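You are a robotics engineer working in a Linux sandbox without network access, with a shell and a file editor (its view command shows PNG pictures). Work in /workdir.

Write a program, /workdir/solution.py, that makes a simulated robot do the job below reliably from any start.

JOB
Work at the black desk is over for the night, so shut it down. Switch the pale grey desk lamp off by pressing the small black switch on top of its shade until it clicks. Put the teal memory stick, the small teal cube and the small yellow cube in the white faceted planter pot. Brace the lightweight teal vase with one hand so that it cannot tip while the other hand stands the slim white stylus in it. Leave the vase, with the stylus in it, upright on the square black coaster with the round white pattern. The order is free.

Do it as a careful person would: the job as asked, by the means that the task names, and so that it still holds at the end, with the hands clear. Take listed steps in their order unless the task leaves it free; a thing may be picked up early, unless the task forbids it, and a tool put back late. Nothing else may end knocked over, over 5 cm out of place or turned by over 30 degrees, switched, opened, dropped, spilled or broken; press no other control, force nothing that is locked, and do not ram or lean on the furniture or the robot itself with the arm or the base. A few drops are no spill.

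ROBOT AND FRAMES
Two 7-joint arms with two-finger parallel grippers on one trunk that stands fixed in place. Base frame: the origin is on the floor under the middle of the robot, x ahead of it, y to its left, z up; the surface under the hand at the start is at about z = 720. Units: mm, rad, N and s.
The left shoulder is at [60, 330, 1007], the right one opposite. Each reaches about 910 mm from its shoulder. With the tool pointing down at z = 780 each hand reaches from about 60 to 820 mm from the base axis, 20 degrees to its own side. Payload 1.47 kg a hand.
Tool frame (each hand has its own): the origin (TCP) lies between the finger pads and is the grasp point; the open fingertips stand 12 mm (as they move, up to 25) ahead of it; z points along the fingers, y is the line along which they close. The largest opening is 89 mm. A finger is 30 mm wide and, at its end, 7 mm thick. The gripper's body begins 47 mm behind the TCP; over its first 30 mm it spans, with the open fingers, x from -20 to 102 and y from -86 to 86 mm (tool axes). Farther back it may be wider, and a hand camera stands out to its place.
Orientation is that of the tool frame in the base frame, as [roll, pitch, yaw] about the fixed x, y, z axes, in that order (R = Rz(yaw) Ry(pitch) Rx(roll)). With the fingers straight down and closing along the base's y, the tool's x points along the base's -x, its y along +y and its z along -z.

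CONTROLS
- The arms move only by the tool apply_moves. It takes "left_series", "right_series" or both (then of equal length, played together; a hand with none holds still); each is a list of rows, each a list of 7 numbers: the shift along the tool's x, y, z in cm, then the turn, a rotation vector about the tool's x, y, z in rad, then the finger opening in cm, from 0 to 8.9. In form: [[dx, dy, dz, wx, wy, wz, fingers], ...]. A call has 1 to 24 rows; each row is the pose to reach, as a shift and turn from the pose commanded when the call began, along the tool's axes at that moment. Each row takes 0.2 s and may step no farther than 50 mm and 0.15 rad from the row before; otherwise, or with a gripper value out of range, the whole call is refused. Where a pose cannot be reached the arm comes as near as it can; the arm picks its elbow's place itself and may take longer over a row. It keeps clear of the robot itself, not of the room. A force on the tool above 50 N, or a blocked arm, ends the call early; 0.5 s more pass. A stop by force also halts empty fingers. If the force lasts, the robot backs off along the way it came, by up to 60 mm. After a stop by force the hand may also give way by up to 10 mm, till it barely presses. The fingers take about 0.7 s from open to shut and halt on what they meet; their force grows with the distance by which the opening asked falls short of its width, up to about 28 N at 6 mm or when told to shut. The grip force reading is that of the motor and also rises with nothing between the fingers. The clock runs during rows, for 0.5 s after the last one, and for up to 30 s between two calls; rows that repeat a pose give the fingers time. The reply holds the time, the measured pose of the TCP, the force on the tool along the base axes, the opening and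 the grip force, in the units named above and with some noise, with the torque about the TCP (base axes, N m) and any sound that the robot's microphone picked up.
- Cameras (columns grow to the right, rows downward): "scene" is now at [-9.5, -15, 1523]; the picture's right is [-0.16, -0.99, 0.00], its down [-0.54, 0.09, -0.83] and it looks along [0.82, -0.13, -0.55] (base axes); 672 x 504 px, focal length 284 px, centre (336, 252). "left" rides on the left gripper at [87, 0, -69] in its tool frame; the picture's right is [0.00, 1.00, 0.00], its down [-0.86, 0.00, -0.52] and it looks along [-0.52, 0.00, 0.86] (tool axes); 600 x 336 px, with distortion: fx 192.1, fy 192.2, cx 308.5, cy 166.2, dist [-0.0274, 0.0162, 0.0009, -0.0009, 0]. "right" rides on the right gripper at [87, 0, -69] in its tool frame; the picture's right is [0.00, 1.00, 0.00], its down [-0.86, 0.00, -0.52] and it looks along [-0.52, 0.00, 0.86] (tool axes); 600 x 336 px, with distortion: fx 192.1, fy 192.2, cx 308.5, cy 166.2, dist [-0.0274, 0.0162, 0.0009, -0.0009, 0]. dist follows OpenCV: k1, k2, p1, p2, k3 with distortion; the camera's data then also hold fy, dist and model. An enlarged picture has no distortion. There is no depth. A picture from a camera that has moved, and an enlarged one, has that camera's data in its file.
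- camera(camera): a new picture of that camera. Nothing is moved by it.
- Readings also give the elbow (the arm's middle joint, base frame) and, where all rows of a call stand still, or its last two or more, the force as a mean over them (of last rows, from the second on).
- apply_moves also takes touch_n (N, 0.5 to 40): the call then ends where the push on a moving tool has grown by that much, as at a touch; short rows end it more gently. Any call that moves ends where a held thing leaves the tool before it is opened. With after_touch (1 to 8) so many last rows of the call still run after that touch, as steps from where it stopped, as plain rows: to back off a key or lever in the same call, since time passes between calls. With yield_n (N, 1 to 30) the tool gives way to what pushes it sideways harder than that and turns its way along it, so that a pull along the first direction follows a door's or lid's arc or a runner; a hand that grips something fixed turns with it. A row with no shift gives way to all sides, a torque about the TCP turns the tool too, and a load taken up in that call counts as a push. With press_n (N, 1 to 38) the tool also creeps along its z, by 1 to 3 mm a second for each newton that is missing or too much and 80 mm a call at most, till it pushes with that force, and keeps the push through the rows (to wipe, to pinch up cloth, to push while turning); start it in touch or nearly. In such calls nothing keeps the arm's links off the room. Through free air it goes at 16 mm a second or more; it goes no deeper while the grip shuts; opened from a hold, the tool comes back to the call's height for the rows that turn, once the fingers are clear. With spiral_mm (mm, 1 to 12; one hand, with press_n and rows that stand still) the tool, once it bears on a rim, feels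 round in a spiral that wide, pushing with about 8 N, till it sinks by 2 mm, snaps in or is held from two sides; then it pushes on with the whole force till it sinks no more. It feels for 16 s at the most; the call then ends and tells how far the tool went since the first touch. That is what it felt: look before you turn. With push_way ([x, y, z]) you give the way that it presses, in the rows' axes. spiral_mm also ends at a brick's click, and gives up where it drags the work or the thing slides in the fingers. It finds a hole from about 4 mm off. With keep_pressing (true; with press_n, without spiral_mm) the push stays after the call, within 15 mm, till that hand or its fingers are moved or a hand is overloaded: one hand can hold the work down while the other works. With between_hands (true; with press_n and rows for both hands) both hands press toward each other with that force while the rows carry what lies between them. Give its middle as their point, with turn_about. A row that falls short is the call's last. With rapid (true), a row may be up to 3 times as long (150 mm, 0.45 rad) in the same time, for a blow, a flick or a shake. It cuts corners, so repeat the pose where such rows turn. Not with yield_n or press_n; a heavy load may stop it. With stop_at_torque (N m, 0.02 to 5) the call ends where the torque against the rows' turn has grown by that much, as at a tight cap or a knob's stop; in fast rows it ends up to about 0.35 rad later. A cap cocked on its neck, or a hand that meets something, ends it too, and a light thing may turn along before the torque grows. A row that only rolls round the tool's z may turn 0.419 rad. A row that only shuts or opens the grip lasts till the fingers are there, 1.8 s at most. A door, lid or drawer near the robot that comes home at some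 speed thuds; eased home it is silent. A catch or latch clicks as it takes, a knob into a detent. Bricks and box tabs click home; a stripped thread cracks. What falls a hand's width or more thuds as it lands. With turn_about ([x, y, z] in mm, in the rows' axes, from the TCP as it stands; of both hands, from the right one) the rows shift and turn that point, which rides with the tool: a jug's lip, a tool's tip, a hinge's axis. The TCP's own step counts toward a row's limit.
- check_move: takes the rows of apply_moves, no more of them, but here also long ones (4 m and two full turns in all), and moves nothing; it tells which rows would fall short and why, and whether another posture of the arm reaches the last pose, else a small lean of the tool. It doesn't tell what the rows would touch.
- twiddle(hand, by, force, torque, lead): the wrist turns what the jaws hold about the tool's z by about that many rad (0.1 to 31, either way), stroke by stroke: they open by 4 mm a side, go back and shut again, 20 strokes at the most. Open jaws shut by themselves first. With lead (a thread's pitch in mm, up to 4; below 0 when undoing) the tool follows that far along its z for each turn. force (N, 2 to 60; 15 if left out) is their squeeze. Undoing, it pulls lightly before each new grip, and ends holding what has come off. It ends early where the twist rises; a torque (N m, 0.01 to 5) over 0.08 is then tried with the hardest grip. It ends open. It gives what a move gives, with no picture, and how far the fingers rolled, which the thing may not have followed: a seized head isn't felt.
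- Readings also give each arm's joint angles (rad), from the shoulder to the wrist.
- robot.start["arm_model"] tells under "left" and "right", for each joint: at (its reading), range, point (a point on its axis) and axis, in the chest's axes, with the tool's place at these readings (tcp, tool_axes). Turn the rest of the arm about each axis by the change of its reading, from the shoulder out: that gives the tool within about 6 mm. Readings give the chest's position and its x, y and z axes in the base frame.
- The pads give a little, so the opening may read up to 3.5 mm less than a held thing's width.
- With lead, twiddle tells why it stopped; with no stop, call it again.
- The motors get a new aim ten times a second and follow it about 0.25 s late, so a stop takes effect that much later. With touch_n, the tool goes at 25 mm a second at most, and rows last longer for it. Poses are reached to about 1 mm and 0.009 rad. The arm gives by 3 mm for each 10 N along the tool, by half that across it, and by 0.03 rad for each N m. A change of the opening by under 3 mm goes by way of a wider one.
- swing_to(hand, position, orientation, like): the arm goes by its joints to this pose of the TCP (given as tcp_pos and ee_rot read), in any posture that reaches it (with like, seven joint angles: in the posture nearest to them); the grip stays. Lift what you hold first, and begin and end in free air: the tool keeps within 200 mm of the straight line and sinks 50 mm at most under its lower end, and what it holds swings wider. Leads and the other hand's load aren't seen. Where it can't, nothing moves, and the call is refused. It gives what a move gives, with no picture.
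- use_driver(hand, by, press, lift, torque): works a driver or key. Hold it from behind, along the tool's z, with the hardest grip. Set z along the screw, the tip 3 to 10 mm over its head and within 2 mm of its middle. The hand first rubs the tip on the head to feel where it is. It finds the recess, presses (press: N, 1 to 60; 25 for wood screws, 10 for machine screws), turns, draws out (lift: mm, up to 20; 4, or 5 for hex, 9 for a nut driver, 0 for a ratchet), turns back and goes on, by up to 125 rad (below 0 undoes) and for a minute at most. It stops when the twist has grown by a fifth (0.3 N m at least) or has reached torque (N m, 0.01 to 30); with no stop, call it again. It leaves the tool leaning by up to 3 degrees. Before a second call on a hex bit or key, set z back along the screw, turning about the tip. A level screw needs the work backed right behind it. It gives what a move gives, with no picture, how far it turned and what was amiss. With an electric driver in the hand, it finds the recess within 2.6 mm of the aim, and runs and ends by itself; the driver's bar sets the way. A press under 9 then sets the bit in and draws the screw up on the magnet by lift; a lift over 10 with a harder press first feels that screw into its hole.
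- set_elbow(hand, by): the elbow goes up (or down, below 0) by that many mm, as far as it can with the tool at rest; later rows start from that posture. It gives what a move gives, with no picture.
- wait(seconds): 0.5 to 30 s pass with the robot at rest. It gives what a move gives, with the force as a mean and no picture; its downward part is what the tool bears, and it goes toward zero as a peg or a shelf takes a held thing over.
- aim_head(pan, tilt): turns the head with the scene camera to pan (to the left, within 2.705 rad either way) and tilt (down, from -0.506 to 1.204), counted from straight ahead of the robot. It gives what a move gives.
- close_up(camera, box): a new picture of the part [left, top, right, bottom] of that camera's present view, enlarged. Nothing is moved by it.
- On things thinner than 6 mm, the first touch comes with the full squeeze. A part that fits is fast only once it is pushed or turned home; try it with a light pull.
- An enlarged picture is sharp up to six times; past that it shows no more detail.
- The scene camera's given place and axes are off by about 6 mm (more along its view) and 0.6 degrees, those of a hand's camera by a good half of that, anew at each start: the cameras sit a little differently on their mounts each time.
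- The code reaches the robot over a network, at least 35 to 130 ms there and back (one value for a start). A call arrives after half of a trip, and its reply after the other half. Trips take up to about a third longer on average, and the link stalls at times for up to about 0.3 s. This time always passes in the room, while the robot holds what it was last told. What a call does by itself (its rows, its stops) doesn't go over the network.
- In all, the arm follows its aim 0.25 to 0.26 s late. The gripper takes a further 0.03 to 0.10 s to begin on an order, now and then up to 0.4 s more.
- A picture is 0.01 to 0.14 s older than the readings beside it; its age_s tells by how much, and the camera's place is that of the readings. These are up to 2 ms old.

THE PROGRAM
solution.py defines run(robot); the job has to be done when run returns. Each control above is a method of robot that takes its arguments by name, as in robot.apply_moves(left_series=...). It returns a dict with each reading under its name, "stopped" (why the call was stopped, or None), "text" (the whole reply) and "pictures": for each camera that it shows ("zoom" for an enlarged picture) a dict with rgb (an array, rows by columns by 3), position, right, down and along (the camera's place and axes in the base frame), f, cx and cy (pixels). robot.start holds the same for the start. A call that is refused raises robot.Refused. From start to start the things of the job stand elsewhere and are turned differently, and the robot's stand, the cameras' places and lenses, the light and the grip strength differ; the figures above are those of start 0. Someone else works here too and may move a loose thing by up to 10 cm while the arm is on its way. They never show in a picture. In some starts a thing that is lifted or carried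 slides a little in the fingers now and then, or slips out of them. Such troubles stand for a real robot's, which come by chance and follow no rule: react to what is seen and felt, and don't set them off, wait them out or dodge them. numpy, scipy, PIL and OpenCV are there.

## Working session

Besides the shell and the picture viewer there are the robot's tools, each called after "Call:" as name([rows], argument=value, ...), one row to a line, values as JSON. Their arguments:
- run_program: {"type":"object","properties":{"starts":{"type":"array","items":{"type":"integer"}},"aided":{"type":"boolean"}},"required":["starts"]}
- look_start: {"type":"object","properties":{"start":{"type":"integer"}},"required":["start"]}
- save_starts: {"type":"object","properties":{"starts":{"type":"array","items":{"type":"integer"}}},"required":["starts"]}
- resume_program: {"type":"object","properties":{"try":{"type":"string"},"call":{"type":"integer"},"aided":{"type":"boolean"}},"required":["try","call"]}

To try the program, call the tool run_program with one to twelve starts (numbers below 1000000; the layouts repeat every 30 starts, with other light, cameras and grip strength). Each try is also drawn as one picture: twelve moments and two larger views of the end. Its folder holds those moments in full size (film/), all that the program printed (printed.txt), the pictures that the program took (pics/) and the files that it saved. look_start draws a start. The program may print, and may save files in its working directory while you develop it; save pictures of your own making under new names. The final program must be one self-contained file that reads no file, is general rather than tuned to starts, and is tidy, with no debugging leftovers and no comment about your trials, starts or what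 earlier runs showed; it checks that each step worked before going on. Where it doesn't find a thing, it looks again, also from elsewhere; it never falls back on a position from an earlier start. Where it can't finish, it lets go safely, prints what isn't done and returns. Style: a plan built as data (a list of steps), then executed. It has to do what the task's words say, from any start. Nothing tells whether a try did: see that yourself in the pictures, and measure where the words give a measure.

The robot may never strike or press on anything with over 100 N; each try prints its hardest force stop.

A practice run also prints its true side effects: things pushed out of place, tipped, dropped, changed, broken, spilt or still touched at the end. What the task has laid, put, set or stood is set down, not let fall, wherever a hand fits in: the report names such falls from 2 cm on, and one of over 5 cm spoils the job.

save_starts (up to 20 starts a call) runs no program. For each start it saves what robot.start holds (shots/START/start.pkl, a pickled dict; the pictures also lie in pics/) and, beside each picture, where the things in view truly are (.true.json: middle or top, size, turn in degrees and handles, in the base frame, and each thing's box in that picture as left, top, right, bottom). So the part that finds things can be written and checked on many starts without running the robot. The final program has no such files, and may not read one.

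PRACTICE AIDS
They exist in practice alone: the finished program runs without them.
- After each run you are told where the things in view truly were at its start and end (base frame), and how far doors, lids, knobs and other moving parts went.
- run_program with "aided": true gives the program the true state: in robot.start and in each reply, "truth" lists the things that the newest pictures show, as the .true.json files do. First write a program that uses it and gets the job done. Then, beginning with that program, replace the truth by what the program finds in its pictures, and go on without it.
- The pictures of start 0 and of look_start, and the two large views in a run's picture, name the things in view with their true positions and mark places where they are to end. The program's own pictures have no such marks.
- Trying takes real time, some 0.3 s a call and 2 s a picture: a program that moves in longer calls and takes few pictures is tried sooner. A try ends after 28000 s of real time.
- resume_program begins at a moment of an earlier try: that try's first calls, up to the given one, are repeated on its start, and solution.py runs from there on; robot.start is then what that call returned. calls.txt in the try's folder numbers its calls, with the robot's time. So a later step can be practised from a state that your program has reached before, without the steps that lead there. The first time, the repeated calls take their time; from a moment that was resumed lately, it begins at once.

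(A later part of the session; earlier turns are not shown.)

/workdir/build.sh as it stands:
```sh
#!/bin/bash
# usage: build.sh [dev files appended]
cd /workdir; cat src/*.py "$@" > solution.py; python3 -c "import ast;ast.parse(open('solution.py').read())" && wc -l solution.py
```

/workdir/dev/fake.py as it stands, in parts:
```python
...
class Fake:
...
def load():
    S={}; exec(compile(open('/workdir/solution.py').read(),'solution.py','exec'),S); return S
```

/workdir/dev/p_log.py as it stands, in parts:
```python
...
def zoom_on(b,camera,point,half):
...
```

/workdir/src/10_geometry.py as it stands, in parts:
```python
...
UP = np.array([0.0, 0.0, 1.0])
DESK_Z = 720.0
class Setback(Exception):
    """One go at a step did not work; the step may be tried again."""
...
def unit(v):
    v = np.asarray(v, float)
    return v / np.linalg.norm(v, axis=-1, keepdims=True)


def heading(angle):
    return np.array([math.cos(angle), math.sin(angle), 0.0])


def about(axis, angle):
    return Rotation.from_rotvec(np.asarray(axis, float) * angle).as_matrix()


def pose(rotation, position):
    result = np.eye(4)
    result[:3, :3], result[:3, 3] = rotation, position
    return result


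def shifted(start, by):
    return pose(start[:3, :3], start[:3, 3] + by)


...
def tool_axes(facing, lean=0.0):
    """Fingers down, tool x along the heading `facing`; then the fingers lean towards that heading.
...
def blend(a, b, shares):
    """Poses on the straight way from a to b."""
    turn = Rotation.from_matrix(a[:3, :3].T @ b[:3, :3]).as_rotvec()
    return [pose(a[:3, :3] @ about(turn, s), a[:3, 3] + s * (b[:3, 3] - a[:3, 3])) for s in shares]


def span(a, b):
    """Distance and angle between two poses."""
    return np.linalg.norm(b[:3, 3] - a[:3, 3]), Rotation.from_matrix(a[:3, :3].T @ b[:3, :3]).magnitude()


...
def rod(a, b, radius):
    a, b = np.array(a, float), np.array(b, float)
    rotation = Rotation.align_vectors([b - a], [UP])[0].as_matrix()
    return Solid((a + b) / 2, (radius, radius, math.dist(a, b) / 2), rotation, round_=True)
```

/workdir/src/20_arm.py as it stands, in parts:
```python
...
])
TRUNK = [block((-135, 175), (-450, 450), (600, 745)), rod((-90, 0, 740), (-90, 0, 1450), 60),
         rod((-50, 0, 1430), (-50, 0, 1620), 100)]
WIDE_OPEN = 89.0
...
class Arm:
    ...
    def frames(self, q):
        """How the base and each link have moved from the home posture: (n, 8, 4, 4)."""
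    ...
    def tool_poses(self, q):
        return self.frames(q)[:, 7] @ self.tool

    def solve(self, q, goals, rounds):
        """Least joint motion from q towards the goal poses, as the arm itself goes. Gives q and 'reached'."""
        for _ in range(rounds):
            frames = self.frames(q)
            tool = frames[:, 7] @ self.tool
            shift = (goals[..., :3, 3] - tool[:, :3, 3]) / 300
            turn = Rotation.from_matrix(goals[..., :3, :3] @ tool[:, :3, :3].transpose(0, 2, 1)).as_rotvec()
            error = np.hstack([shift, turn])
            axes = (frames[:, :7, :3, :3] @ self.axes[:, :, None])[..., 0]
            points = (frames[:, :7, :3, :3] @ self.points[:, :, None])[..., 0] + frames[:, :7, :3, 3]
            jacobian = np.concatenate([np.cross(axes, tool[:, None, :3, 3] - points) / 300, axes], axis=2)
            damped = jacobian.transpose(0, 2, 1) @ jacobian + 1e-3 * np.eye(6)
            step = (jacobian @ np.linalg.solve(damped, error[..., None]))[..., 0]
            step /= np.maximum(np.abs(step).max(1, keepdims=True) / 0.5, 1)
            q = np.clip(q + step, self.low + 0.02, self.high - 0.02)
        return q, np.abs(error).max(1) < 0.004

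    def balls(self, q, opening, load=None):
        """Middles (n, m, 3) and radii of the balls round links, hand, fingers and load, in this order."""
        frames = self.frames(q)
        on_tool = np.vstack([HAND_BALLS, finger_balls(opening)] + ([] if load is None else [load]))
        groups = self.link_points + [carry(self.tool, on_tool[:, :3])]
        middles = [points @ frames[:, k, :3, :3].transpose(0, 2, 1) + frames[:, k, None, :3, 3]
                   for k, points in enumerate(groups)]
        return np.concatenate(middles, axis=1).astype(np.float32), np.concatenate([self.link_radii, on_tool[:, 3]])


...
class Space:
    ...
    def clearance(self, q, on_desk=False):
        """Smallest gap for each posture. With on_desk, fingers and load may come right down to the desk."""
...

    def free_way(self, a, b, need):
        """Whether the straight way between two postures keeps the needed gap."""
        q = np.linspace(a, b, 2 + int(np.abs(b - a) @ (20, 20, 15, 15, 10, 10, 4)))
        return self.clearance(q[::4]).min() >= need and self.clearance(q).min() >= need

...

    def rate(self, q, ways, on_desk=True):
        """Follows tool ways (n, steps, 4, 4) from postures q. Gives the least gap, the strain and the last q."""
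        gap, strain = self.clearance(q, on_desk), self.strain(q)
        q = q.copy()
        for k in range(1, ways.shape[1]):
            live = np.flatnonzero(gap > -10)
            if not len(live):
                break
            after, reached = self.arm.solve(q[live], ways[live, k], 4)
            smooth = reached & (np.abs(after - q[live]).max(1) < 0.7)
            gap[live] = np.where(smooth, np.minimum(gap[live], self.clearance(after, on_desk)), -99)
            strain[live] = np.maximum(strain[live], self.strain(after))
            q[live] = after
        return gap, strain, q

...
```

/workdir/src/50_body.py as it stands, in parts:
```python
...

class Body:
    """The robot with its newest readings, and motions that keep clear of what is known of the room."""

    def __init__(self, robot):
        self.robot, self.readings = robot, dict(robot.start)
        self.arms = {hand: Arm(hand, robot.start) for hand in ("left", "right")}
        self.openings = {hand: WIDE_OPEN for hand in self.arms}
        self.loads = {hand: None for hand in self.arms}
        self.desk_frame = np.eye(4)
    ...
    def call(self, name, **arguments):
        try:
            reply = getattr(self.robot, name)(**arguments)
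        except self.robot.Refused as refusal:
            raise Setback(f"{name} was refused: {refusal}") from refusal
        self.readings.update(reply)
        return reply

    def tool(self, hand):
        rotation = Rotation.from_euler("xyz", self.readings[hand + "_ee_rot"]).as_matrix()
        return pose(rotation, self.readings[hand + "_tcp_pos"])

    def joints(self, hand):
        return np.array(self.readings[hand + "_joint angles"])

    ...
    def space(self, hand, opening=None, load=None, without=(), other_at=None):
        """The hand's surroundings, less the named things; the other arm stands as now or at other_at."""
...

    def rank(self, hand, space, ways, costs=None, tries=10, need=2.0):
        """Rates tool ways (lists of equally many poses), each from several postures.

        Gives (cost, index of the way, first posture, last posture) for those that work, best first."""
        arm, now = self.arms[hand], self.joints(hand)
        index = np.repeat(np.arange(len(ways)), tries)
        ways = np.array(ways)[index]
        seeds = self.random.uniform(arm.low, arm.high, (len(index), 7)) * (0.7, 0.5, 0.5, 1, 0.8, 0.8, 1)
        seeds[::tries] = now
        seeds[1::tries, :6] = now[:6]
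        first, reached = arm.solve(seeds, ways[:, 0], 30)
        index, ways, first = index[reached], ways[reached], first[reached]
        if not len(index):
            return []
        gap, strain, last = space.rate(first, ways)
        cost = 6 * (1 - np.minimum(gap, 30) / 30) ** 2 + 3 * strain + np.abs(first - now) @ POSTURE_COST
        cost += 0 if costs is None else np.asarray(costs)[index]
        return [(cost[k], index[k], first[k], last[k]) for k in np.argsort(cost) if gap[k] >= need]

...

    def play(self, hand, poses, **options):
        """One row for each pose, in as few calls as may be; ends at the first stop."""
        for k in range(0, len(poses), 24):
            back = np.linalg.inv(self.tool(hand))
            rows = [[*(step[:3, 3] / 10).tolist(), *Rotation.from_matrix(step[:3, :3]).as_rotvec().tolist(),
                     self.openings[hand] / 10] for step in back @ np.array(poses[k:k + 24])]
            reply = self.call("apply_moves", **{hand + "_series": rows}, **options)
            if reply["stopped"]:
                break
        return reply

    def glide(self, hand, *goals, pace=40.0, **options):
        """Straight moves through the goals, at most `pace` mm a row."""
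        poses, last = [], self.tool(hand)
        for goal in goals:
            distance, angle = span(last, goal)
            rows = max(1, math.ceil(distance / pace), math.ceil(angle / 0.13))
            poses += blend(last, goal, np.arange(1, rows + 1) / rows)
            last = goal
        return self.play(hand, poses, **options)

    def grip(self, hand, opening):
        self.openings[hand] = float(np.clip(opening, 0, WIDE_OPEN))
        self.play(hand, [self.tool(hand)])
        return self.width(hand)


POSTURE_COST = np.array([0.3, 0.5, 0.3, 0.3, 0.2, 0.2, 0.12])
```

View /workdir/pics/m.png

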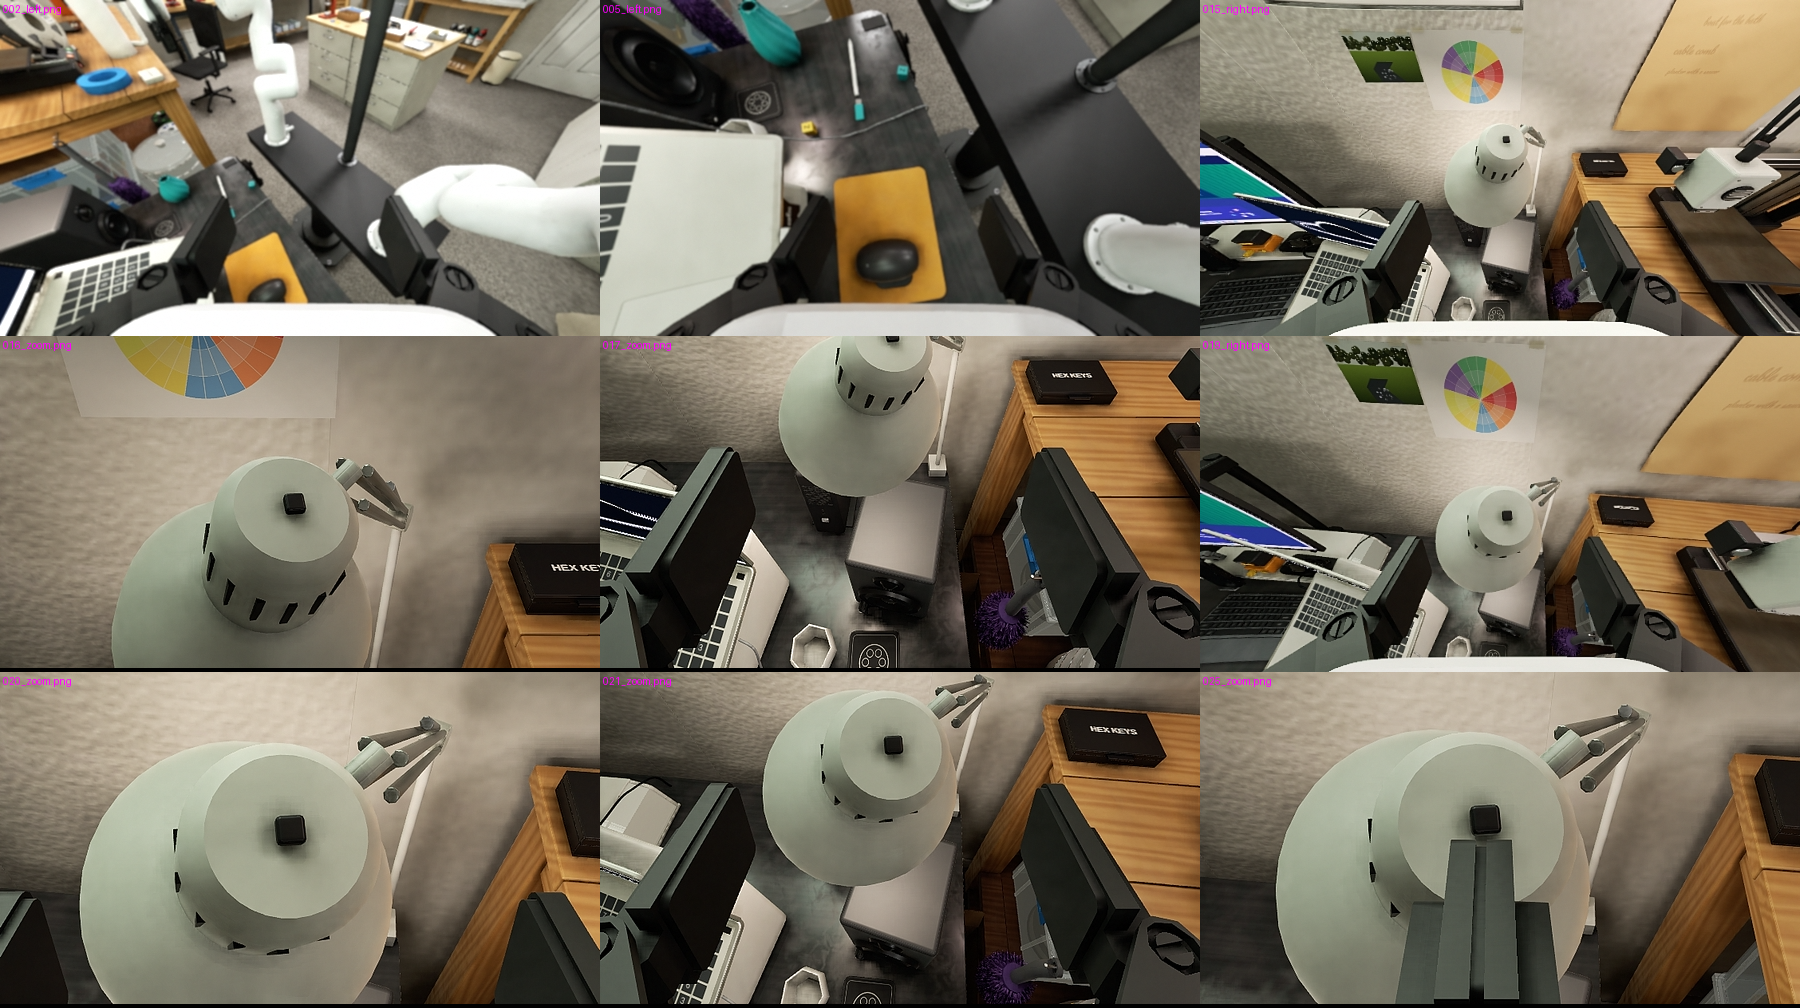

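```bash
cd /workdir; python3 - <<'E'
s=open('src/20_arm.py').read()
a=s.index('    def free_way('); b=s.index('    def rate(')
s=s[:a]+s[b:]
s=s.replace('''rod((-90, 0, 740), (-90, 0, 1450), 60),
         rod((-50, 0, 1430), (-50, 0, 1620), 100)]''','''rod((-75, 0, 740), (-75, 0, 1450), 50),
         rod((-50, 0, 1430), (-50, 0, 1620), 100)]''')
s=s.replace('''    def balls(self, q, opening''','''    def swivels(self, q, side):
        """The postures, 0.1 rad apart, through which the elbow swings to one side with the tool at rest."""
        goal, way, direction = self.tool_poses(q[None]), [q], None
        for _ in range(16):
            null = np.linalg.svd(self.jacobian(self.frames(way[-1][None]))[0].T)[2][-1]
            direction = null * (side * np.sign(null[0] + 1e-9) if direction is None else np.sign(null @ direction))
            after, reached = self.solve(way[-1][None] + 0.1 * direction / np.abs(direction).max(), goal, 3)
            if not reached[0]:
                break
            way.append(after[0])
        return np.array(way)

    def balls(self, q, opening''')
s=s.replace('''            axes = (frames[:, :7, :3, :3] @ self.axes[:, :, None])[..., 0]
            points = (frames[:, :7, :3, :3] @ self.points[:, :, None])[..., 0] + frames[:, :7, :3, 3]
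            jacobian = np.concatenate([np.cross(axes, tool[:, None, :3, 3] - points) / 300, axes], axis=2)
''','''            jacobian = self.jacobian(frames)
''')
s=s.replace('''    def solve(self''','''    def jacobian(self, frames):
        """The tool's shift (in units of 300 mm) and turn for each joint: (n, 7, 6)."""
        tcp = (frames[:, 7] @ self.tool)[:, None, :3, 3]
        axes = (frames[:, :7, :3, :3] @ self.axes[:, :, None])[..., 0]
        points = (frames[:, :7, :3, :3] @ self.points[:, :, None])[..., 0] + frames[:, :7, :3, 3]
        return np.concatenate([np.cross(axes, tcp - points) / 300, axes], axis=2)

    def solve(self''')
open('src/20_arm.py','w').write(s)

s=open('src/50_body.py').read()
a=s.index('    def rank('); b=s.index('    def play(')
s=s[:a]+'''    def rank(self, hand, space, ways, costs, tries=10):
        """Rates tool ways (n, steps, 4, 4), each from several postures.

        Gives (cost, index of the way, first posture, last posture) for those that work, best first."""
        arm, now = self.arms[hand], self.joints(hand)
        index = np.repeat(np.arange(len(ways)), tries)
        seeds = self.random.uniform(arm.low, arm.high, (len(index), 7)) * (0.7, 0.5, 0.5, 1, 0.8, 0.8, 1)
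        seeds[::tries] = now
        for k in (1, 2):
            seeds[k::tries, :6] = now[:6]
        first, reached = arm.solve(seeds, ways[index, 0], 25)
        index, first = index[reached], first[reached]
        if not len(index):
            return []
        gap, strain, last = space.rate(first, ways[index])
        cost = costs[index] + tightness(gap, strain) + np.abs(first - now) @ POSTURE_COST
        return [(cost[k], index[k], first[k], last[k]) for k in np.argsort(cost) if gap[k] >= LEAST_GAP]

    def reach(self, hand, ways, costs=None, work=None, pace=40.0):
        """Chooses one of the tool ways, goes to its first pose, and gives its index.

        The ways are judged in the space `work`, the journey there among all that is known."""
        ways = np.array(ways)
        costs = np.zeros(len(ways)) if costs is None else np.asarray(costs, float)
        free = self.space(hand)
        work = work or free
        ranked = self.rank(hand, work, ways, costs, tries=int(np.clip(600 // len(ways), 6, 60)))
        if not ranked:
            raise Setback(f"the {hand} arm has no room for it")
        for swivels_left in (2, 1, 0):
            now = self.joints(hand)
            best = self.journey(hand, free, work, ways, costs, ranked, [now], 60)
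            if best is None or best[0] > ranked[0][0] + 2.5:
                starts = [now] + (self.swivel_starts(hand, free) if swivels_left else [])
                wider = self.journey(hand, free, work, ways, costs, ranked, starts, 500)
                best = min([b for b in (best, wider) if b], key=lambda b: b[0], default=None)
            if best is None:
                raise Setback(f"the {hand} arm finds no free way")
            _, index, start, poses = best
            if np.array_equal(start, now):
                break
            self.call("swing_to", hand=hand, position=list(self.readings[hand + "_tcp_pos"]),
                      orientation=list(self.readings[hand + "_ee_rot"]), like=start.tolist())
        self.move(hand, *poses, pace=pace)
        return index

    def swivel_starts(self, hand, free):
        """Postures that the elbow can swing to from here, well clear of everything."""
        starts = []
        for side in (-1, 1):
            way = self.arms[hand].swivels(self.joints(hand), side)
            gaps = np.minimum.accumulate(free.clearance(way))
            starts += list(way[:max(0, np.count_nonzero(gaps >= min(gaps[0] - 1, 25)) - 2)][4::4])
        return starts

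    def journey(self, hand, free, work, ways, costs, ranked, starts, count):
        """The best of `count` journeys to the ranked ways: (cost, index of the way, first posture, poses)."""
        arm, now, shares = self.arms[hand], self.joints(hand), np.linspace(0, 1, 21)[:, None]
        picks = [ranked[k // 3 % min(len(ranked), 60)] for k in range(count)]
        index = np.array([pick[1] for pick in picks])
        begin = np.array([starts[k] for k in self.random.integers(len(starts), size=count)])
        lines = begin[:, None] + shares * (np.array([pick[2] for pick in picks]) - begin)[:, None]
        poses = arm.tool_poses(lines.reshape(-1, 7)).reshape(count, -1, 4, 4)
        poses[:, -1] = ways[index, 0]
        places = poses[:, :, :3, 3]
        straight = places[:, :1] + shares * (places[:, -1:] - places[:, :1])
        bows = np.zeros((count, 1, 3))
        bows[1::3] = UP * self.random.uniform(20, 120, (len(bows[1::3]), 1, 1))
        bows[30:] += self.random.normal(0, 70, bows[30:].shape) * self.random.random((count - 30, 1, 1))
        places[0::3], places[1::3] = straight[0::3], straight[1::3]
        places += bows * (4 * shares * (1 - shares)) ** 0.7
        gap, strain, arrival = free.rate(begin, poses, on_desk=False)
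        ends = np.minimum(free.clearance(now[None])[0], free.clearance(arrival))
        work_gap, work_strain, _ = work.rate(arrival, ways[index])
        cost = (costs[index] + tightness(work_gap, work_strain) + np.abs(arrival - begin) @ POSTURE_COST
                + 3 * np.maximum(1 - gap / np.clip(ends, 5, 40), 0) ** 2 + 0.5 * strain
                + np.linalg.norm(np.diff(places, axis=1), axis=2).sum(1) / 1500
                + np.where((begin != now).any(1), 1.0, 0.0))
        if self.loads[hand] is not None:
            over_desk = free.desk.distance(places * (1, 1, 0) + UP * (DESK_Z - 60))
            cost += np.maximum(over_desk + 40, 0).mean(1) / 25 + (places[..., 2].max(1) - DESK_Z) / 200
        cost[(gap < np.minimum(ends - 2, 12)) | (gap <= -10) | (work_gap < LEAST_GAP)] = np.inf
        k = cost.argmin()
        return (cost[k], index[k], begin[k], poses[k, 1:]) if np.isfinite(cost[k]) else None

'''+s[b:]
a=s.index('    def glide('); b=s.index('    def grip(')
s=s[:a]+'''    def glide(self, hand, *goals, pace=40.0, **options):
        """Moves evenly through the goals, at most `pace` mm a row, and gives the reply."""
        keys = [self.tool(hand), *goals]
        lengths = [max(distance / pace, angle / 0.13, 1e-6) for distance, angle in map(span, keys, keys[1:])]
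        marks = np.concatenate([[0], np.cumsum(lengths)])
        rows = np.interp(np.linspace(0, marks[-1], math.ceil(marks[-1]) + 1)[1:], marks, np.arange(len(keys)))
        legs = np.minimum(rows.astype(int), len(goals) - 1)
        return self.play(hand, [blend(keys[k], keys[k + 1], [r - k])[0] for k, r in zip(legs, rows)], **options)

    def move(self, hand, *goals, pace=40.0):
        """A glide that has to arrive."""
        reply = self.glide(hand, *goals, pace=pace)
        distance, angle = span(self.tool(hand), goals[-1])
        if reply["stopped"] or distance > 8 or angle > 0.06:
            raise Setback(f"the {hand} hand did not arrive: {reply['stopped']}")

'''+s[b:]
s=s.replace('''POSTURE_COST = np.array([0.3, 0.5, 0.3, 0.3, 0.2, 0.2, 0.12])
''','').rstrip()+'\n'
s=s.replace('''class Body:''','''POSTURE_COST = np.array([0.3, 0.5, 0.3, 0.3, 0.2, 0.2, 0.12])
LEAST_GAP = 2.0


def tightness(gap, strain):
    return 8 * (1 - np.minimum(gap, 30) / 30) ** 2 + 3 * strain


class Body:''')
open('src/50_body.py','w').write(s)
E
cat > dev/p2.py <<'E'

def run(robot):
    b=Body(robot); b.desk_frame=pose(np.eye(3),[280,-395,0]); rad=math.radians
    S=np.array([750,-247,1423.]); A=unit([0.36,0.21,-0.91])
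    b.openings['right']=0
    def press_way(az,tilt):
        z=unit(heading(az)-A*(heading(az)@A)); R=np.column_stack([-A,np.cross(z,-A),z])@about([0,1,0],-tilt)
        at=pose(R,S-R@[-15,0,16]); return [shifted(at,-A*40-z*30),shifted(at,-A*6),shifted(at,A*3)]
    ways=[press_way(rad(az),rad(4)) for az in (-10,0,10,20,30)]
    k=b.reach('right',ways,work=b.space('right',0,without=('lamp cap',)))
    print(k,ways[k][0])
    zoom_on(b,'right',S,100); b.call('camera',camera='scene')
    b.move('right',ways[k][1]); zoom_on(b,'scene',S,55)
    for i in range(11):
        r=b.play('right',[shifted(b.tool('right'),A*1.0)]*3)
        print('     ',(b.tool('right')[:3,3]-ways[k][1][:3,3])@A,[(t['name'],t['now']) for t in r.get('truth',[]) if 'lamp' in t['name']])
        if 'click' in r['text'] or np.linalg.norm(r.get('right_mean force',r['right_ft_force']))>14: print(r['text']); break
    b.move('right',ways[k][1],ways[k][0],pace=20); b.call('camera',camera='scene'); b.call('camera',camera='right')
    b.openings['right']=89
    b.reach('right',[[pose(tool_axes(rad(a),rad(l)),[330,-330,1230])] for a in (0,-30,30) for l in (0,30)])
    b.call('camera',camera='scene'); b.call('close_up',camera='scene',box=[260,295,470,455])
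    # vase: side view, then grip
    V=np.array([551,-315,720.])
    class T:
        def solids(s): return [rod(V,V+UP*70,42),rod(V,V+UP*120,28)]
    b.things['vase']=T()
    b.reach('right',[[pose(tool_axes(rad(a),rad(-55)),V+UP*90+heading(rad(a))*90)] for a in (170,180,190,200)]);zoom_on(b,'right',V+UP*60,130)
    def grip_way(az,lean):
        R=tool_axes(az,lean); at=pose(R,V+UP*84-R[:,2]*3); return [shifted(at,-R[:,2]*70),shifted(at,-R[:,2]*30),at,shifted(at,UP*20)]
    ways=[grip_way(rad(az),rad(60)) for az in (-20,-10,0,10)]
    k=b.reach('right',ways,work=b.space('right',89,without=('vase',)))
    zoom_on(b,'right',V+UP*80,130)
    b.move('right',ways[k][2],pace=15); zoom_on(b,'right',V+UP*100,130)
    b.grip('right',0); r=b.call('wait',seconds=1)
    vase=lambda: print([t for t in b.readings.get('truth',[]) if 'vase' in t['name']])
    zoom_on(b,'right',V+UP*100,130); vase()
    b.move('right',ways[k][3],pace=8); r=b.call('wait',seconds=1.5); vase()
    G=shifted(ways[k][3],[-100,100,0]); b.move('right',G,pace=20); zoom_on(b,'scene',G[:3,3],55); vase()
    r=b.glide('right',shifted(G,-UP*24),pace=3,touch_n=3); print(r['text']); vase()
    b.grip('right',89); b.move('right',shifted(b.tool('right'),-G[:3,2]*70),pace=20); b.call('camera',camera='right'); vase()
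E
./build.sh dev/p_log.py dev/p2.py; cd /tmp; time python3 - <<'E' | cut -c1-200 | grep -v "rows=3\|^   .*\[\]"
import sys; sys.path.insert(0,'/workdir/dev')
from fake import *
S=load(); S['zoom_on']=lambda *a:None; S['run'](Fake(0,S,False))
E
```

```text
544 solution.py
  [1] t=0.0 (0s) apply_moves right rows=24 tcp=[631.7, -273.8, 1421.8] F=[-0.2, 0.6, -0.4] w=0.0 g=0.1 q=[0.39, -0.25, -0.26, 1.94, -0.03, -0.16, -0.29]  
  [2] t=0.0 (0s) apply_moves right rows=4 tcp=[688.6, -263.2, 1456.7] F=[-0.2, 0.6, -0.4] w=0.0 g=0.1 q=[0.71, 0.09, -0.69, 1.69, -0.15, -0.53, 0.38]  
2 [[-2.94821056e-01  1.71505431e-01  9.40035336e-01  6.88634668e+02]
 [-2.02352386e-01 -9.72655632e-01  1.13993565e-01 -2.63239648e+02]
 [ 9.33881179e-01 -1.56610690e-01  3.21463894e-01  1.45665733e+03]
 [ 0.00000000e+00  0.00000000e+00  0.00000000e+00  1.00000000e+00]]
  [3] camera scene 
  [4] t=0.0 (0s) apply_moves right rows=2 tcp=[728.4, -253.1, 1437.3] F=[-0.2, 0.6, -0.4] w=0.0 g=0.1 q=[0.62, 0.26, -0.68, 1.56, -0.2, -0.55, 0.55]  
  [17] camera scene 
  [18] camera right 
  [19] t=0.0 (0s) apply_moves right rows=16 tcp=[330.0, -330.0, 1230.0] F=[-0.2, 0.6, -0.4] w=89.0 g=0.1 q=[0.59, -0.57, -0.31, 1.74, -0.18, 1.95, -0.27]  
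  [20] camera scene 
  [21] close_up scene 
  [22] t=0.0 (0s) apply_moves right rows=22 tcp=[462.4, -299.4, 810.0] F=[-0.2, 0.6, -0.4] w=89.0 g=0.1 q=[0.53, -0.02, -0.37, 2.78, -2.63, 0.61, -0.23]  
  [23] t=0.0 (0s) apply_moves right rows=24 tcp=[489.0, -273.4, 834.1] F=[-0.2, 0.6, -0.4] w=89.0 g=0.1 q=[0.55, 0.01, -0.21, 2.71, -2.21, 0.75, 2.63]  
  [24] t=0.0 (0s) apply_moves right rows=1 tcp=[491.6, -293.4, 840.5] F=[-0.2, 0.6, -0.4] w=89.0 g=0.1 q=[0.51, -0.02, -0.24, 2.72, -2.27, 0.72, 2.75]  
  [25] t=0.0 (0s) apply_moves right rows=5 tcp=[548.6, -314.1, 805.5] F=[-0.2, 0.6, -0.4] w=89.0 g=0.1 q=[0.46, 0.24, -0.27, 2.51, -2.44, 0.69, 2.91]  
  [26] t=0.0 (0s) apply_moves right rows=1 tcp=[548.6, -314.1, 805.5] F=[-0.2, 0.6, -0.4] w=0.0 g=0.1 q=[0.46, 0.24, -0.27, 2.51, -2.44, 0.69, 2.91]  
  [27] t=0.0 (0s) wait right rows=0 tcp=[548.6, -314.1, 805.5] F=[-0.2, 0.6, -0.4] w=0.0 g=0.1 q=[0.46, 0.24, -0.27, 2.51, -2.44, 0.69, 2.91]  
[]
  [29] t=0.0 (0s) wait right rows=0 tcp=[548.6, -314.1, 825.5] F=[-0.2, 0.6, -0.4] w=0.0 g=0.1 q=[0.46, 0.18, -0.29, 2.52, -2.41, 0.65, 2.84]  
[]
  [30] t=0.0 (0s) apply_moves right rows=8 tcp=[448.6, -214.1, 825.5] F=[-0.2, 0.6, -0.4] w=0.0 g=0.1 q=[0.7, 0.02, -0.08, 2.74, -1.94, 0.87, 2.73]  
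[]
  [31] t=0.0 (0s) apply_moves right rows=8 tcp=[448.6, -214.1, 801.5] F=[-0.2, 0.6, -0.4] w=0.0 g=0.1 q=[0.7, 0.12, -0.08, 2.72, -1.98, 0.89, 2.83]  

[]
  [32] t=0.0 (0s) apply_moves right rows=1 tcp=[448.6, -214.1, 801.5] F=[-0.2, 0.6, -0.4] w=89.0 g=0.1 q=[0.7, 0.12, -0.08, 2.72, -1.98, 0.89, 2.83]  
  [33] t=0.0 (0s) apply_moves right rows=4 tcp=[391.6, -193.4, 836.5] F=[-0.2, 0.6, -0.4] w=89.0 g=0.1 q=[0.81, -0.11, 0.02, 2.85, -1.7, 0.94, 2.68]  
  [34] camera right 
[]
real	0m4.428s
user	0m3.936s
sys	0m0.290s
```

```bash
cd /workdir && ls -la . src dev runs && cat build.sh && cat src/10_geometry.py
```

```text
.:
total 72
drwxr-xr-x  8 agent agent  4096 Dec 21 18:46 .
drwxr-xr-x 22 root  root   4096 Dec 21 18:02 ..
-rwxr-xr-x  1 agent agent   180 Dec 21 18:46 build.sh
drwxr-xr-x  2 agent agent  4096 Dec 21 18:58 dev
-rw-r--r--  1 agent agent   773 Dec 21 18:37 mont.py
drwxr-xr-x  2 agent agent  4096 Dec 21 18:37 pics
drwxr-xr-x  5 agent agent  4096 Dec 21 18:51 runs
drwxr-xr-x 32 agent agent  4096 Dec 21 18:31 shots
-rw-r--r--  1 agent agent 27566 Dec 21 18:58 solution.py
drwxr-xr-x  2 agent agent  4096 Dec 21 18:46 src
drwxr-xr-x  3 agent agent  4096 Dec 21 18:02 start0
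-rw-r--r--  1 agent agent   626 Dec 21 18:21 tab.py

dev:
total 40
drwxr-xr-x 2 agent agent 4096 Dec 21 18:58 .
drwxr-xr-x 8 agent agent 4096 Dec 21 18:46 ..
-rw-r--r-- 1 agent agent 1818 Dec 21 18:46 fake.py
-rw-r--r-- 1 agent agent 1354 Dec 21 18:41 k0.py
-rw-r--r-- 1 agent agent 1913 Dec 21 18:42 k1.py
-rw-r--r-- 1 agent agent  416 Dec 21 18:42 links.py
-rw-r--r-- 1 agent agent 1700 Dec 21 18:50 p1.py
-rw-r--r-- 1 agent agent 2681 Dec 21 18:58 p2.py
-rw-r--r-- 1 agent agent 1759 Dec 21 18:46 p_log.py
-rw-r--r-- 1 agent agent 2439 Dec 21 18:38 util.py

runs:
total 20
drwxr-xr-x 5 agent agent 4096 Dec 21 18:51 .
drwxr-xr-x 8 agent agent 4096 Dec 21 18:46 ..
drwxr-xr-x 4 agent agent 4096 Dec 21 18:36 003_start0
drwxr-xr-x 4 agent agent 4096 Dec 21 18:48 004_start0
drwxr-xr-x 4 agent agent 4096 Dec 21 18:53 005_start0

src:
total 40
drwxr-xr-x 2 agent agent 4096 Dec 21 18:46 .
drwxr-xr-x 8 agent agent 4096 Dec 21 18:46 ..
-rw-r--r-- 1 agent agent 3702 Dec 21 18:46 10_geometry.py
-rw-r--r-- 1 agent agent 8804 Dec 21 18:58 20_arm.py
-rw-r--r-- 1 agent agent 1478 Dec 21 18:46 30_room.py
-rw-r--r-- 1 agent agent 9142 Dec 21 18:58 50_body.py
#!/bin/bash
# usage: build.sh [dev files appended]
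cd /workdir; cat src/*.py "$@" > solution.py; python3 -c "import ast;ast.parse(open('solution.py').read())" && wc -l solution.py
import itertools
import math

import cv2
import numpy as np
from scipy import ndimage, optimize
from scipy.spatial.transform import Rotation

UP = np.array([0.0, 0.0, 1.0])
DESK_Z = 720.0


class Setback(Exception):
    """One go at a step did not work; the step may be tried again."""


# ---------------------------------------------------------------- geometry

def unit(v):
    v = np.asarray(v, float)
    return v / np.linalg.norm(v, axis=-1, keepdims=True)


def heading(angle):
    return np.array([math.cos(angle), math.sin(angle), 0.0])


def about(axis, angle):
    return Rotation.from_rotvec(np.asarray(axis, float) * angle).as_matrix()


def pose(rotation, position):
    result = np.eye(4)
    result[:3, :3], result[:3, 3] = rotation, position
    return result


def shifted(start, by):
    return pose(start[:3, :3], start[:3, 3] + by)


def carry(frame, points):
    return np.asarray(points, float) @ frame[:3, :3].T + frame[:3, 3]


def at_height(point, z):
    return np.array([point[0], point[1], z], float)


def apart(a, b):
    """Distance in plan."""
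    return math.hypot(a[0] - b[0], a[1] - b[1])


def tool_axes(facing, lean=0.0):
    """Fingers down, tool x along the heading `facing`; then the fingers lean towards that heading.

    A positive lean lifts the hand camera, a negative one puts it underneath."""
    x = heading(facing) * math.cos(lean) + UP * math.sin(lean)
    z = heading(facing) * math.sin(lean) - UP * math.cos(lean)
    return np.column_stack([x, np.cross(z, x), z])


def blend(a, b, shares):
    """Poses on the straight way from a to b."""
    turn = Rotation.from_matrix(a[:3, :3].T @ b[:3, :3]).as_rotvec()
    return [pose(a[:3, :3] @ about(turn, s), a[:3, 3] + s * (b[:3, 3] - a[:3, 3])) for s in shares]


def span(a, b):
    """Distance and angle between two poses."""
    return np.linalg.norm(b[:3, 3] - a[:3, 3]), Rotation.from_matrix(a[:3, :3].T @ b[:3, :3]).magnitude()


def beads(radius, *corners):
    """Balls (x, y, z, r) strung along a polyline."""
    points = [corners[0]]
    for a, b in zip(corners, corners[1:]):
        points += list(np.linspace(a, b, math.ceil(math.dist(a, b) / (1.2 * radius)) + 1)[1:])
    return np.column_stack([points, np.full(len(points), float(radius))])


class Solid:
    """A box, or with round_=True a cylinder about its own z, given by its middle and half sizes."""

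    def __init__(self, middle, half, rotation=np.eye(3), round_=False):
        self.middle, self.half = np.array(middle, float), np.array(half, float)
        self.rotation, self.round = rotation, round_

    def moved(self, frame):
        return Solid(carry(frame, self.middle), self.half, frame[:3, :3] @ self.rotation, self.round)

    def distance(self, points):
        local = np.abs((points - self.middle.astype(points.dtype)) @ self.rotation.astype(points.dtype))
        x, y, z = local[..., 0], local[..., 1], local[..., 2]
        over = [np.hypot(x, y) - self.half[0]] if self.round else [x - self.half[0], y - self.half[1]]
        over.append(z - self.half[2])
        return np.sqrt(sum(np.maximum(o, 0) ** 2 for o in over)) + np.minimum(np.maximum.reduce(over), 0)


def block(x, y, z, yaw=0.0, pitch=0.0):
    """A box from its ranges, then turned about its middle (degrees)."""
    ranges = np.array([x, y, z], float)
    rotation = Rotation.from_euler("yz", [pitch, yaw], degrees=True).as_matrix()
    return Solid(ranges.mean(1), np.ptp(ranges, axis=1) / 2, rotation)


def rod(a, b, radius):
    a, b = np.array(a, float), np.array(b, float)
    rotation = Rotation.align_vectors([b - a], [UP])[0].as_matrix()
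    return Solid((a + b) / 2, (radius, radius, math.dist(a, b) / 2), rotation, round_=True)
```

```bash
cd /workdir && cat src/20_arm.py src/30_room.py
```

```text
# ---------------------------------------------------------------- the robot's body

# Balls round each link of the upright right arm, from its shoulder; the left arm is the mirror image.
LINK_BALLS = [
    beads(56, (0, 0, -230), (0, 0, -110)),
    beads(58, (0, 0, -60), (0, 0, 0), (0, 40, 0)),
    beads(56, (0, 80, 0), (0, 75, 115), (0, 0, 130), (0, 0, 190)),
    beads(54, (20, 0, 240), (52, 15, 293), (52, -35, 293)),
    beads(53, (52, -78, 293), (-25, -72, 352), (-25, 0, 352), (-25, 0, 470)),
    beads(46, (-25, 0, 520), (-25, -55, 575), (-25, -55, 635)),
    beads(49, (-25, 5, 640), (-98, 0, 636), (-98, 0, 700)),
]
HAND_BALLS = np.vstack([
    beads(43, (0, 0, -135), (0, 0, -112)),
    beads(31, (0, -22, -85), (0, 22, -85)),
    beads(21, (0, -32, -63), (0, 32, -63)),
    beads(14, (42, 0, -122), (72, 0, -98)),
    beads(24, (92, -7, -78), (92, 7, -78)),
])
TRUNK = [block((-135, 175), (-450, 450), (600, 745)), rod((-75, 0, 740), (-75, 0, 1450), 50),
         rod((-50, 0, 1430), (-50, 0, 1620), 100)]
WIDE_OPEN = 89.0


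def tip_reach(opening):
    """How far the fingertips stand ahead of the TCP; they swing forward as they close."""
    return -29.5 + math.sqrt(54.8 ** 2 - max(opening / 2 - 8.5, 0) ** 2)


def finger_balls(opening):
    """Balls round both fingers and their links, in the tool frame."""
    half, tip = opening / 2, tip_reach(opening)
    one = [(x, half + 3.5, tip - back, 4) for x in (-11, 0, 11) for back in (4, 18)]
    one += [(0, half + 6, tip - 17, 8), (0, half + 3, tip - 34, 12), (0, half + 10, tip - 52, 13),
            (0, half + 26, tip - 64, 12), (0, half + 37, tip - 74, 12)]
    return np.vstack([one, np.array(one) * (1, -1, 1, 1)])


class Arm:
    """Kinematics of one arm, on whole batches of postures."""

    def __init__(self, hand, start):
        model = start["arm_model"][hand]
        chest = pose(np.array(start["chest axes"], float).T, start["chest position"])
        self.points = carry(chest, model["point"])
        self.axes = unit(np.array(model["axis"]) @ chest[:3, :3].T)
        self.cross = np.array([np.cross(np.eye(3), axis) for axis in self.axes])
        self.home = np.array(model["at"])
        self.low, self.high = np.array(model["range"]).T
        self.tool = chest @ pose(Rotation.from_matrix(np.array(model["tool_axes"]).T).as_matrix(), model["tcp"])
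        self.shoulder = self.points[0]
        mirror = np.array([1, 1 if hand == "right" else -1, 1])
        upright = self.frames(np.zeros((1, 7)))[0]
        self.link_points = [carry(np.linalg.inv(frame), balls[:, :3] * mirror + self.shoulder)
                            for frame, balls in zip(upright, LINK_BALLS)]
        self.link_radii = np.concatenate([balls[:, 3] for balls in LINK_BALLS])
        self.link_of = np.concatenate([np.full(len(balls), k) for k, balls in enumerate(LINK_BALLS)])

    def frames(self, q):
        """How the base and each link have moved from the home posture: (n, 8, 4, 4)."""
        angle = (q - self.home)[:, :, None, None]
        turn = np.eye(3) + np.sin(angle) * self.cross + (1 - np.cos(angle)) * (self.cross @ self.cross)
        joint = np.tile(np.eye(4), (len(q), 8, 1, 1))
        joint[:, 1:, :3, :3] = turn
        joint[:, 1:, :3, 3] = self.points - (turn @ self.points[:, :, None])[..., 0]
        for k in range(2, 8):
            joint[:, k] = joint[:, k - 1] @ joint[:, k]
        return joint

    def tool_poses(self, q):
        return self.frames(q)[:, 7] @ self.tool

    def jacobian(self, frames):
        """The tool's shift (in units of 300 mm) and turn for each joint: (n, 7, 6)."""
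        tcp = (frames[:, 7] @ self.tool)[:, None, :3, 3]
        axes = (frames[:, :7, :3, :3] @ self.axes[:, :, None])[..., 0]
        points = (frames[:, :7, :3, :3] @ self.points[:, :, None])[..., 0] + frames[:, :7, :3, 3]
        return np.concatenate([np.cross(axes, tcp - points) / 300, axes], axis=2)

    def solve(self, q, goals, rounds):
        """Least joint motion from q towards the goal poses, as the arm itself goes. Gives q and 'reached'."""
        for _ in range(rounds):
            frames = self.frames(q)
            tool = frames[:, 7] @ self.tool
            shift = (goals[..., :3, 3] - tool[:, :3, 3]) / 300
            turn = Rotation.from_matrix(goals[..., :3, :3] @ tool[:, :3, :3].transpose(0, 2, 1)).as_rotvec()
            error = np.hstack([shift, turn])
            jacobian = self.jacobian(frames)
            damped = jacobian.transpose(0, 2, 1) @ jacobian + 1e-3 * np.eye(6)
            step = (jacobian @ np.linalg.solve(damped, error[..., None]))[..., 0]
            step /= np.maximum(np.abs(step).max(1, keepdims=True) / 0.5, 1)
            q = np.clip(q + step, self.low + 0.02, self.high - 0.02)
        return q, np.abs(error).max(1) < 0.004

    def swivels(self, q, side):
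        """The postures, 0.1 rad apart, through which the elbow swings to one side with the tool at rest."""
        goal, way, direction = self.tool_poses(q[None]), [q], None
        for _ in range(16):
            null = np.linalg.svd(self.jacobian(self.frames(way[-1][None]))[0].T)[2][-1]
            direction = null * (side * np.sign(null[0] + 1e-9) if direction is None else np.sign(null @ direction))
            after, reached = self.solve(way[-1][None] + 0.1 * direction / np.abs(direction).max(), goal, 3)
            if not reached[0]:
                break
            way.append(after[0])
        return np.array(way)

    def balls(self, q, opening, load=None):
        """Middles (n, m, 3) and radii of the balls round links, hand, fingers and load, in this order."""
        frames = self.frames(q)
        on_tool = np.vstack([HAND_BALLS, finger_balls(opening)] + ([] if load is None else [load]))
        groups = self.link_points + [carry(self.tool, on_tool[:, :3])]
        middles = [points @ frames[:, k, :3, :3].transpose(0, 2, 1) + frames[:, k, None, :3, 3]
                   for k, points in enumerate(groups)]
        return np.concatenate(middles, axis=1).astype(np.float32), np.concatenate([self.link_radii, on_tool[:, 3]])


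def ball_gaps(a, a_radii, b, b_radii):
    """Smallest gap between two sets of balls, for each posture of the batch."""
    square = (a * a).sum(-1)[..., :, None] + (b * b).sum(-1)[..., None, :] - 2 * a @ np.swapaxes(b, -1, -2)
    gaps = np.sqrt(np.maximum(square, 0)) - (a_radii[:, None] + b_radii).astype(np.float32)
    return gaps.min(axis=(-1, -2))


class Space:
    """What one arm, with its fingers and load as given, has to keep clear of."""

    def __init__(self, arm, opening, load, desk, solids, other_balls):
        self.arm, self.opening, self.load = arm, opening, load
        self.desk, self.solids, self.other_balls = desk, solids, other_balls

    def clearance(self, q, on_desk=False):
        """Smallest gap for each posture. With on_desk, fingers and load may come right down to the desk."""
        middles, radii = self.arm.balls(q, self.opening, self.load)
        link = np.concatenate([self.arm.link_of, np.full(len(radii) - len(self.arm.link_of), 7)])
        fingers = len(self.arm.link_of) + len(HAND_BALLS)
        gaps = self.desk.distance(middles) - radii
        if on_desk:
            gaps[:, fingers:] = np.where(gaps[:, fingers:] > -4, 99, gaps[:, fingers:])
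        moving = link > 1
        points, gaps = middles[:, moving], gaps[:, moving]
        for solid in self.solids:
            gaps = np.minimum(gaps, solid.distance(points) - radii[moving])
        least = gaps.min(1)
        for near, far in ((link <= 2, link >= 5), ((link == 3) | (link == 4), link == 7)):
            least = np.minimum(least, ball_gaps(middles[:, near], radii[near], middles[:, far], radii[far]))
        return np.minimum(least, ball_gaps(points, radii[moving], *self.other_balls))

    def rate(self, q, ways, on_desk=True):
        """Follows tool ways (n, steps, 4, 4) from postures q. Gives the least gap, the strain and the last q."""
        gap, strain = self.clearance(q, on_desk), self.strain(q)
        q = q.copy()
        for k in range(1, ways.shape[1]):
            live = np.flatnonzero(gap > -10)
            if not len(live):
                break
            after, reached = self.arm.solve(q[live], ways[live, k], 4)
            smooth = reached & (np.abs(after - q[live]).max(1) < 0.7)
            gap[live] = np.where(smooth, np.minimum(gap[live], self.clearance(after, on_desk)), -99)
            strain[live] = np.maximum(strain[live], self.strain(after))
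            q[live] = after
        return gap, strain, q

    def strain(self, q):
        """Grows near the joints' limits and as the elbow comes straight."""
        room = np.minimum(q - self.arm.low, self.arm.high - q)
        return (np.maximum(1 - room / 0.35, 0) ** 2).sum(1) + np.maximum(1 - q[:, 3] / 0.7, 0) ** 2


# ---------------------------------------------------------------- the room

# The furniture, with some margin, in the desk's own frame: origin under its front right corner,
# x towards the wall, y to the left. Where that frame lies is measured from the pictures.
DESK_TOP = block((0, 800), (0, 1700), (600, DESK_Z))
FURNITURE = {
    "wall": block((790, 900), (-1500, 2000), (0, 2400)),
    "bench": block((25, 800), (-1600, -92), (0, 1075)),
    "things on the bench": block((70, 800), (-1600, -120), (1000, 1112)),
    "printer": block((190, 800), (-1600, -260), (1000, 1650)),
    "print head": block((400, 620), (-300, -100), (1230, 1650)),
    "jug": block((30, 300), (-700, -400), (1000, 1300)),
    "duster": rod((430, -55, 600), (430, -55, 1060), 60),
    "laptop": block((242, 504), (364, 738), (932, 966), yaw=-12, pitch=-25),
    "laptop stand": block((320, 560), (388, 696), (700, 925), yaw=-12),
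    "laptop lid": block((458, 500), (340, 716), (990, 1265), yaw=-12),
    "monitor": block((400, 700), (680, 1400), (700, 1450)),
    "keyboard": block((290, 520), (780, 1400), (700, 765)),
    "mouse": rod((182, 606, 700), (182, 606, 772), 65),
    "speaker": block((433, 623), (52, 224), (700, 982), yaw=-12),
    "modem": block((520, 760), (240, 340), (700, 1030), yaw=-12),
    "lamp shade": rod((545, 190, 1240), (497, 164, 1354), 100),
    "lamp cap": rod((497, 164, 1354), (466, 148, 1427), 45),
    "lamp arm": rod((520, 120, 1405), (780, 20, 1170), 35),
}
```

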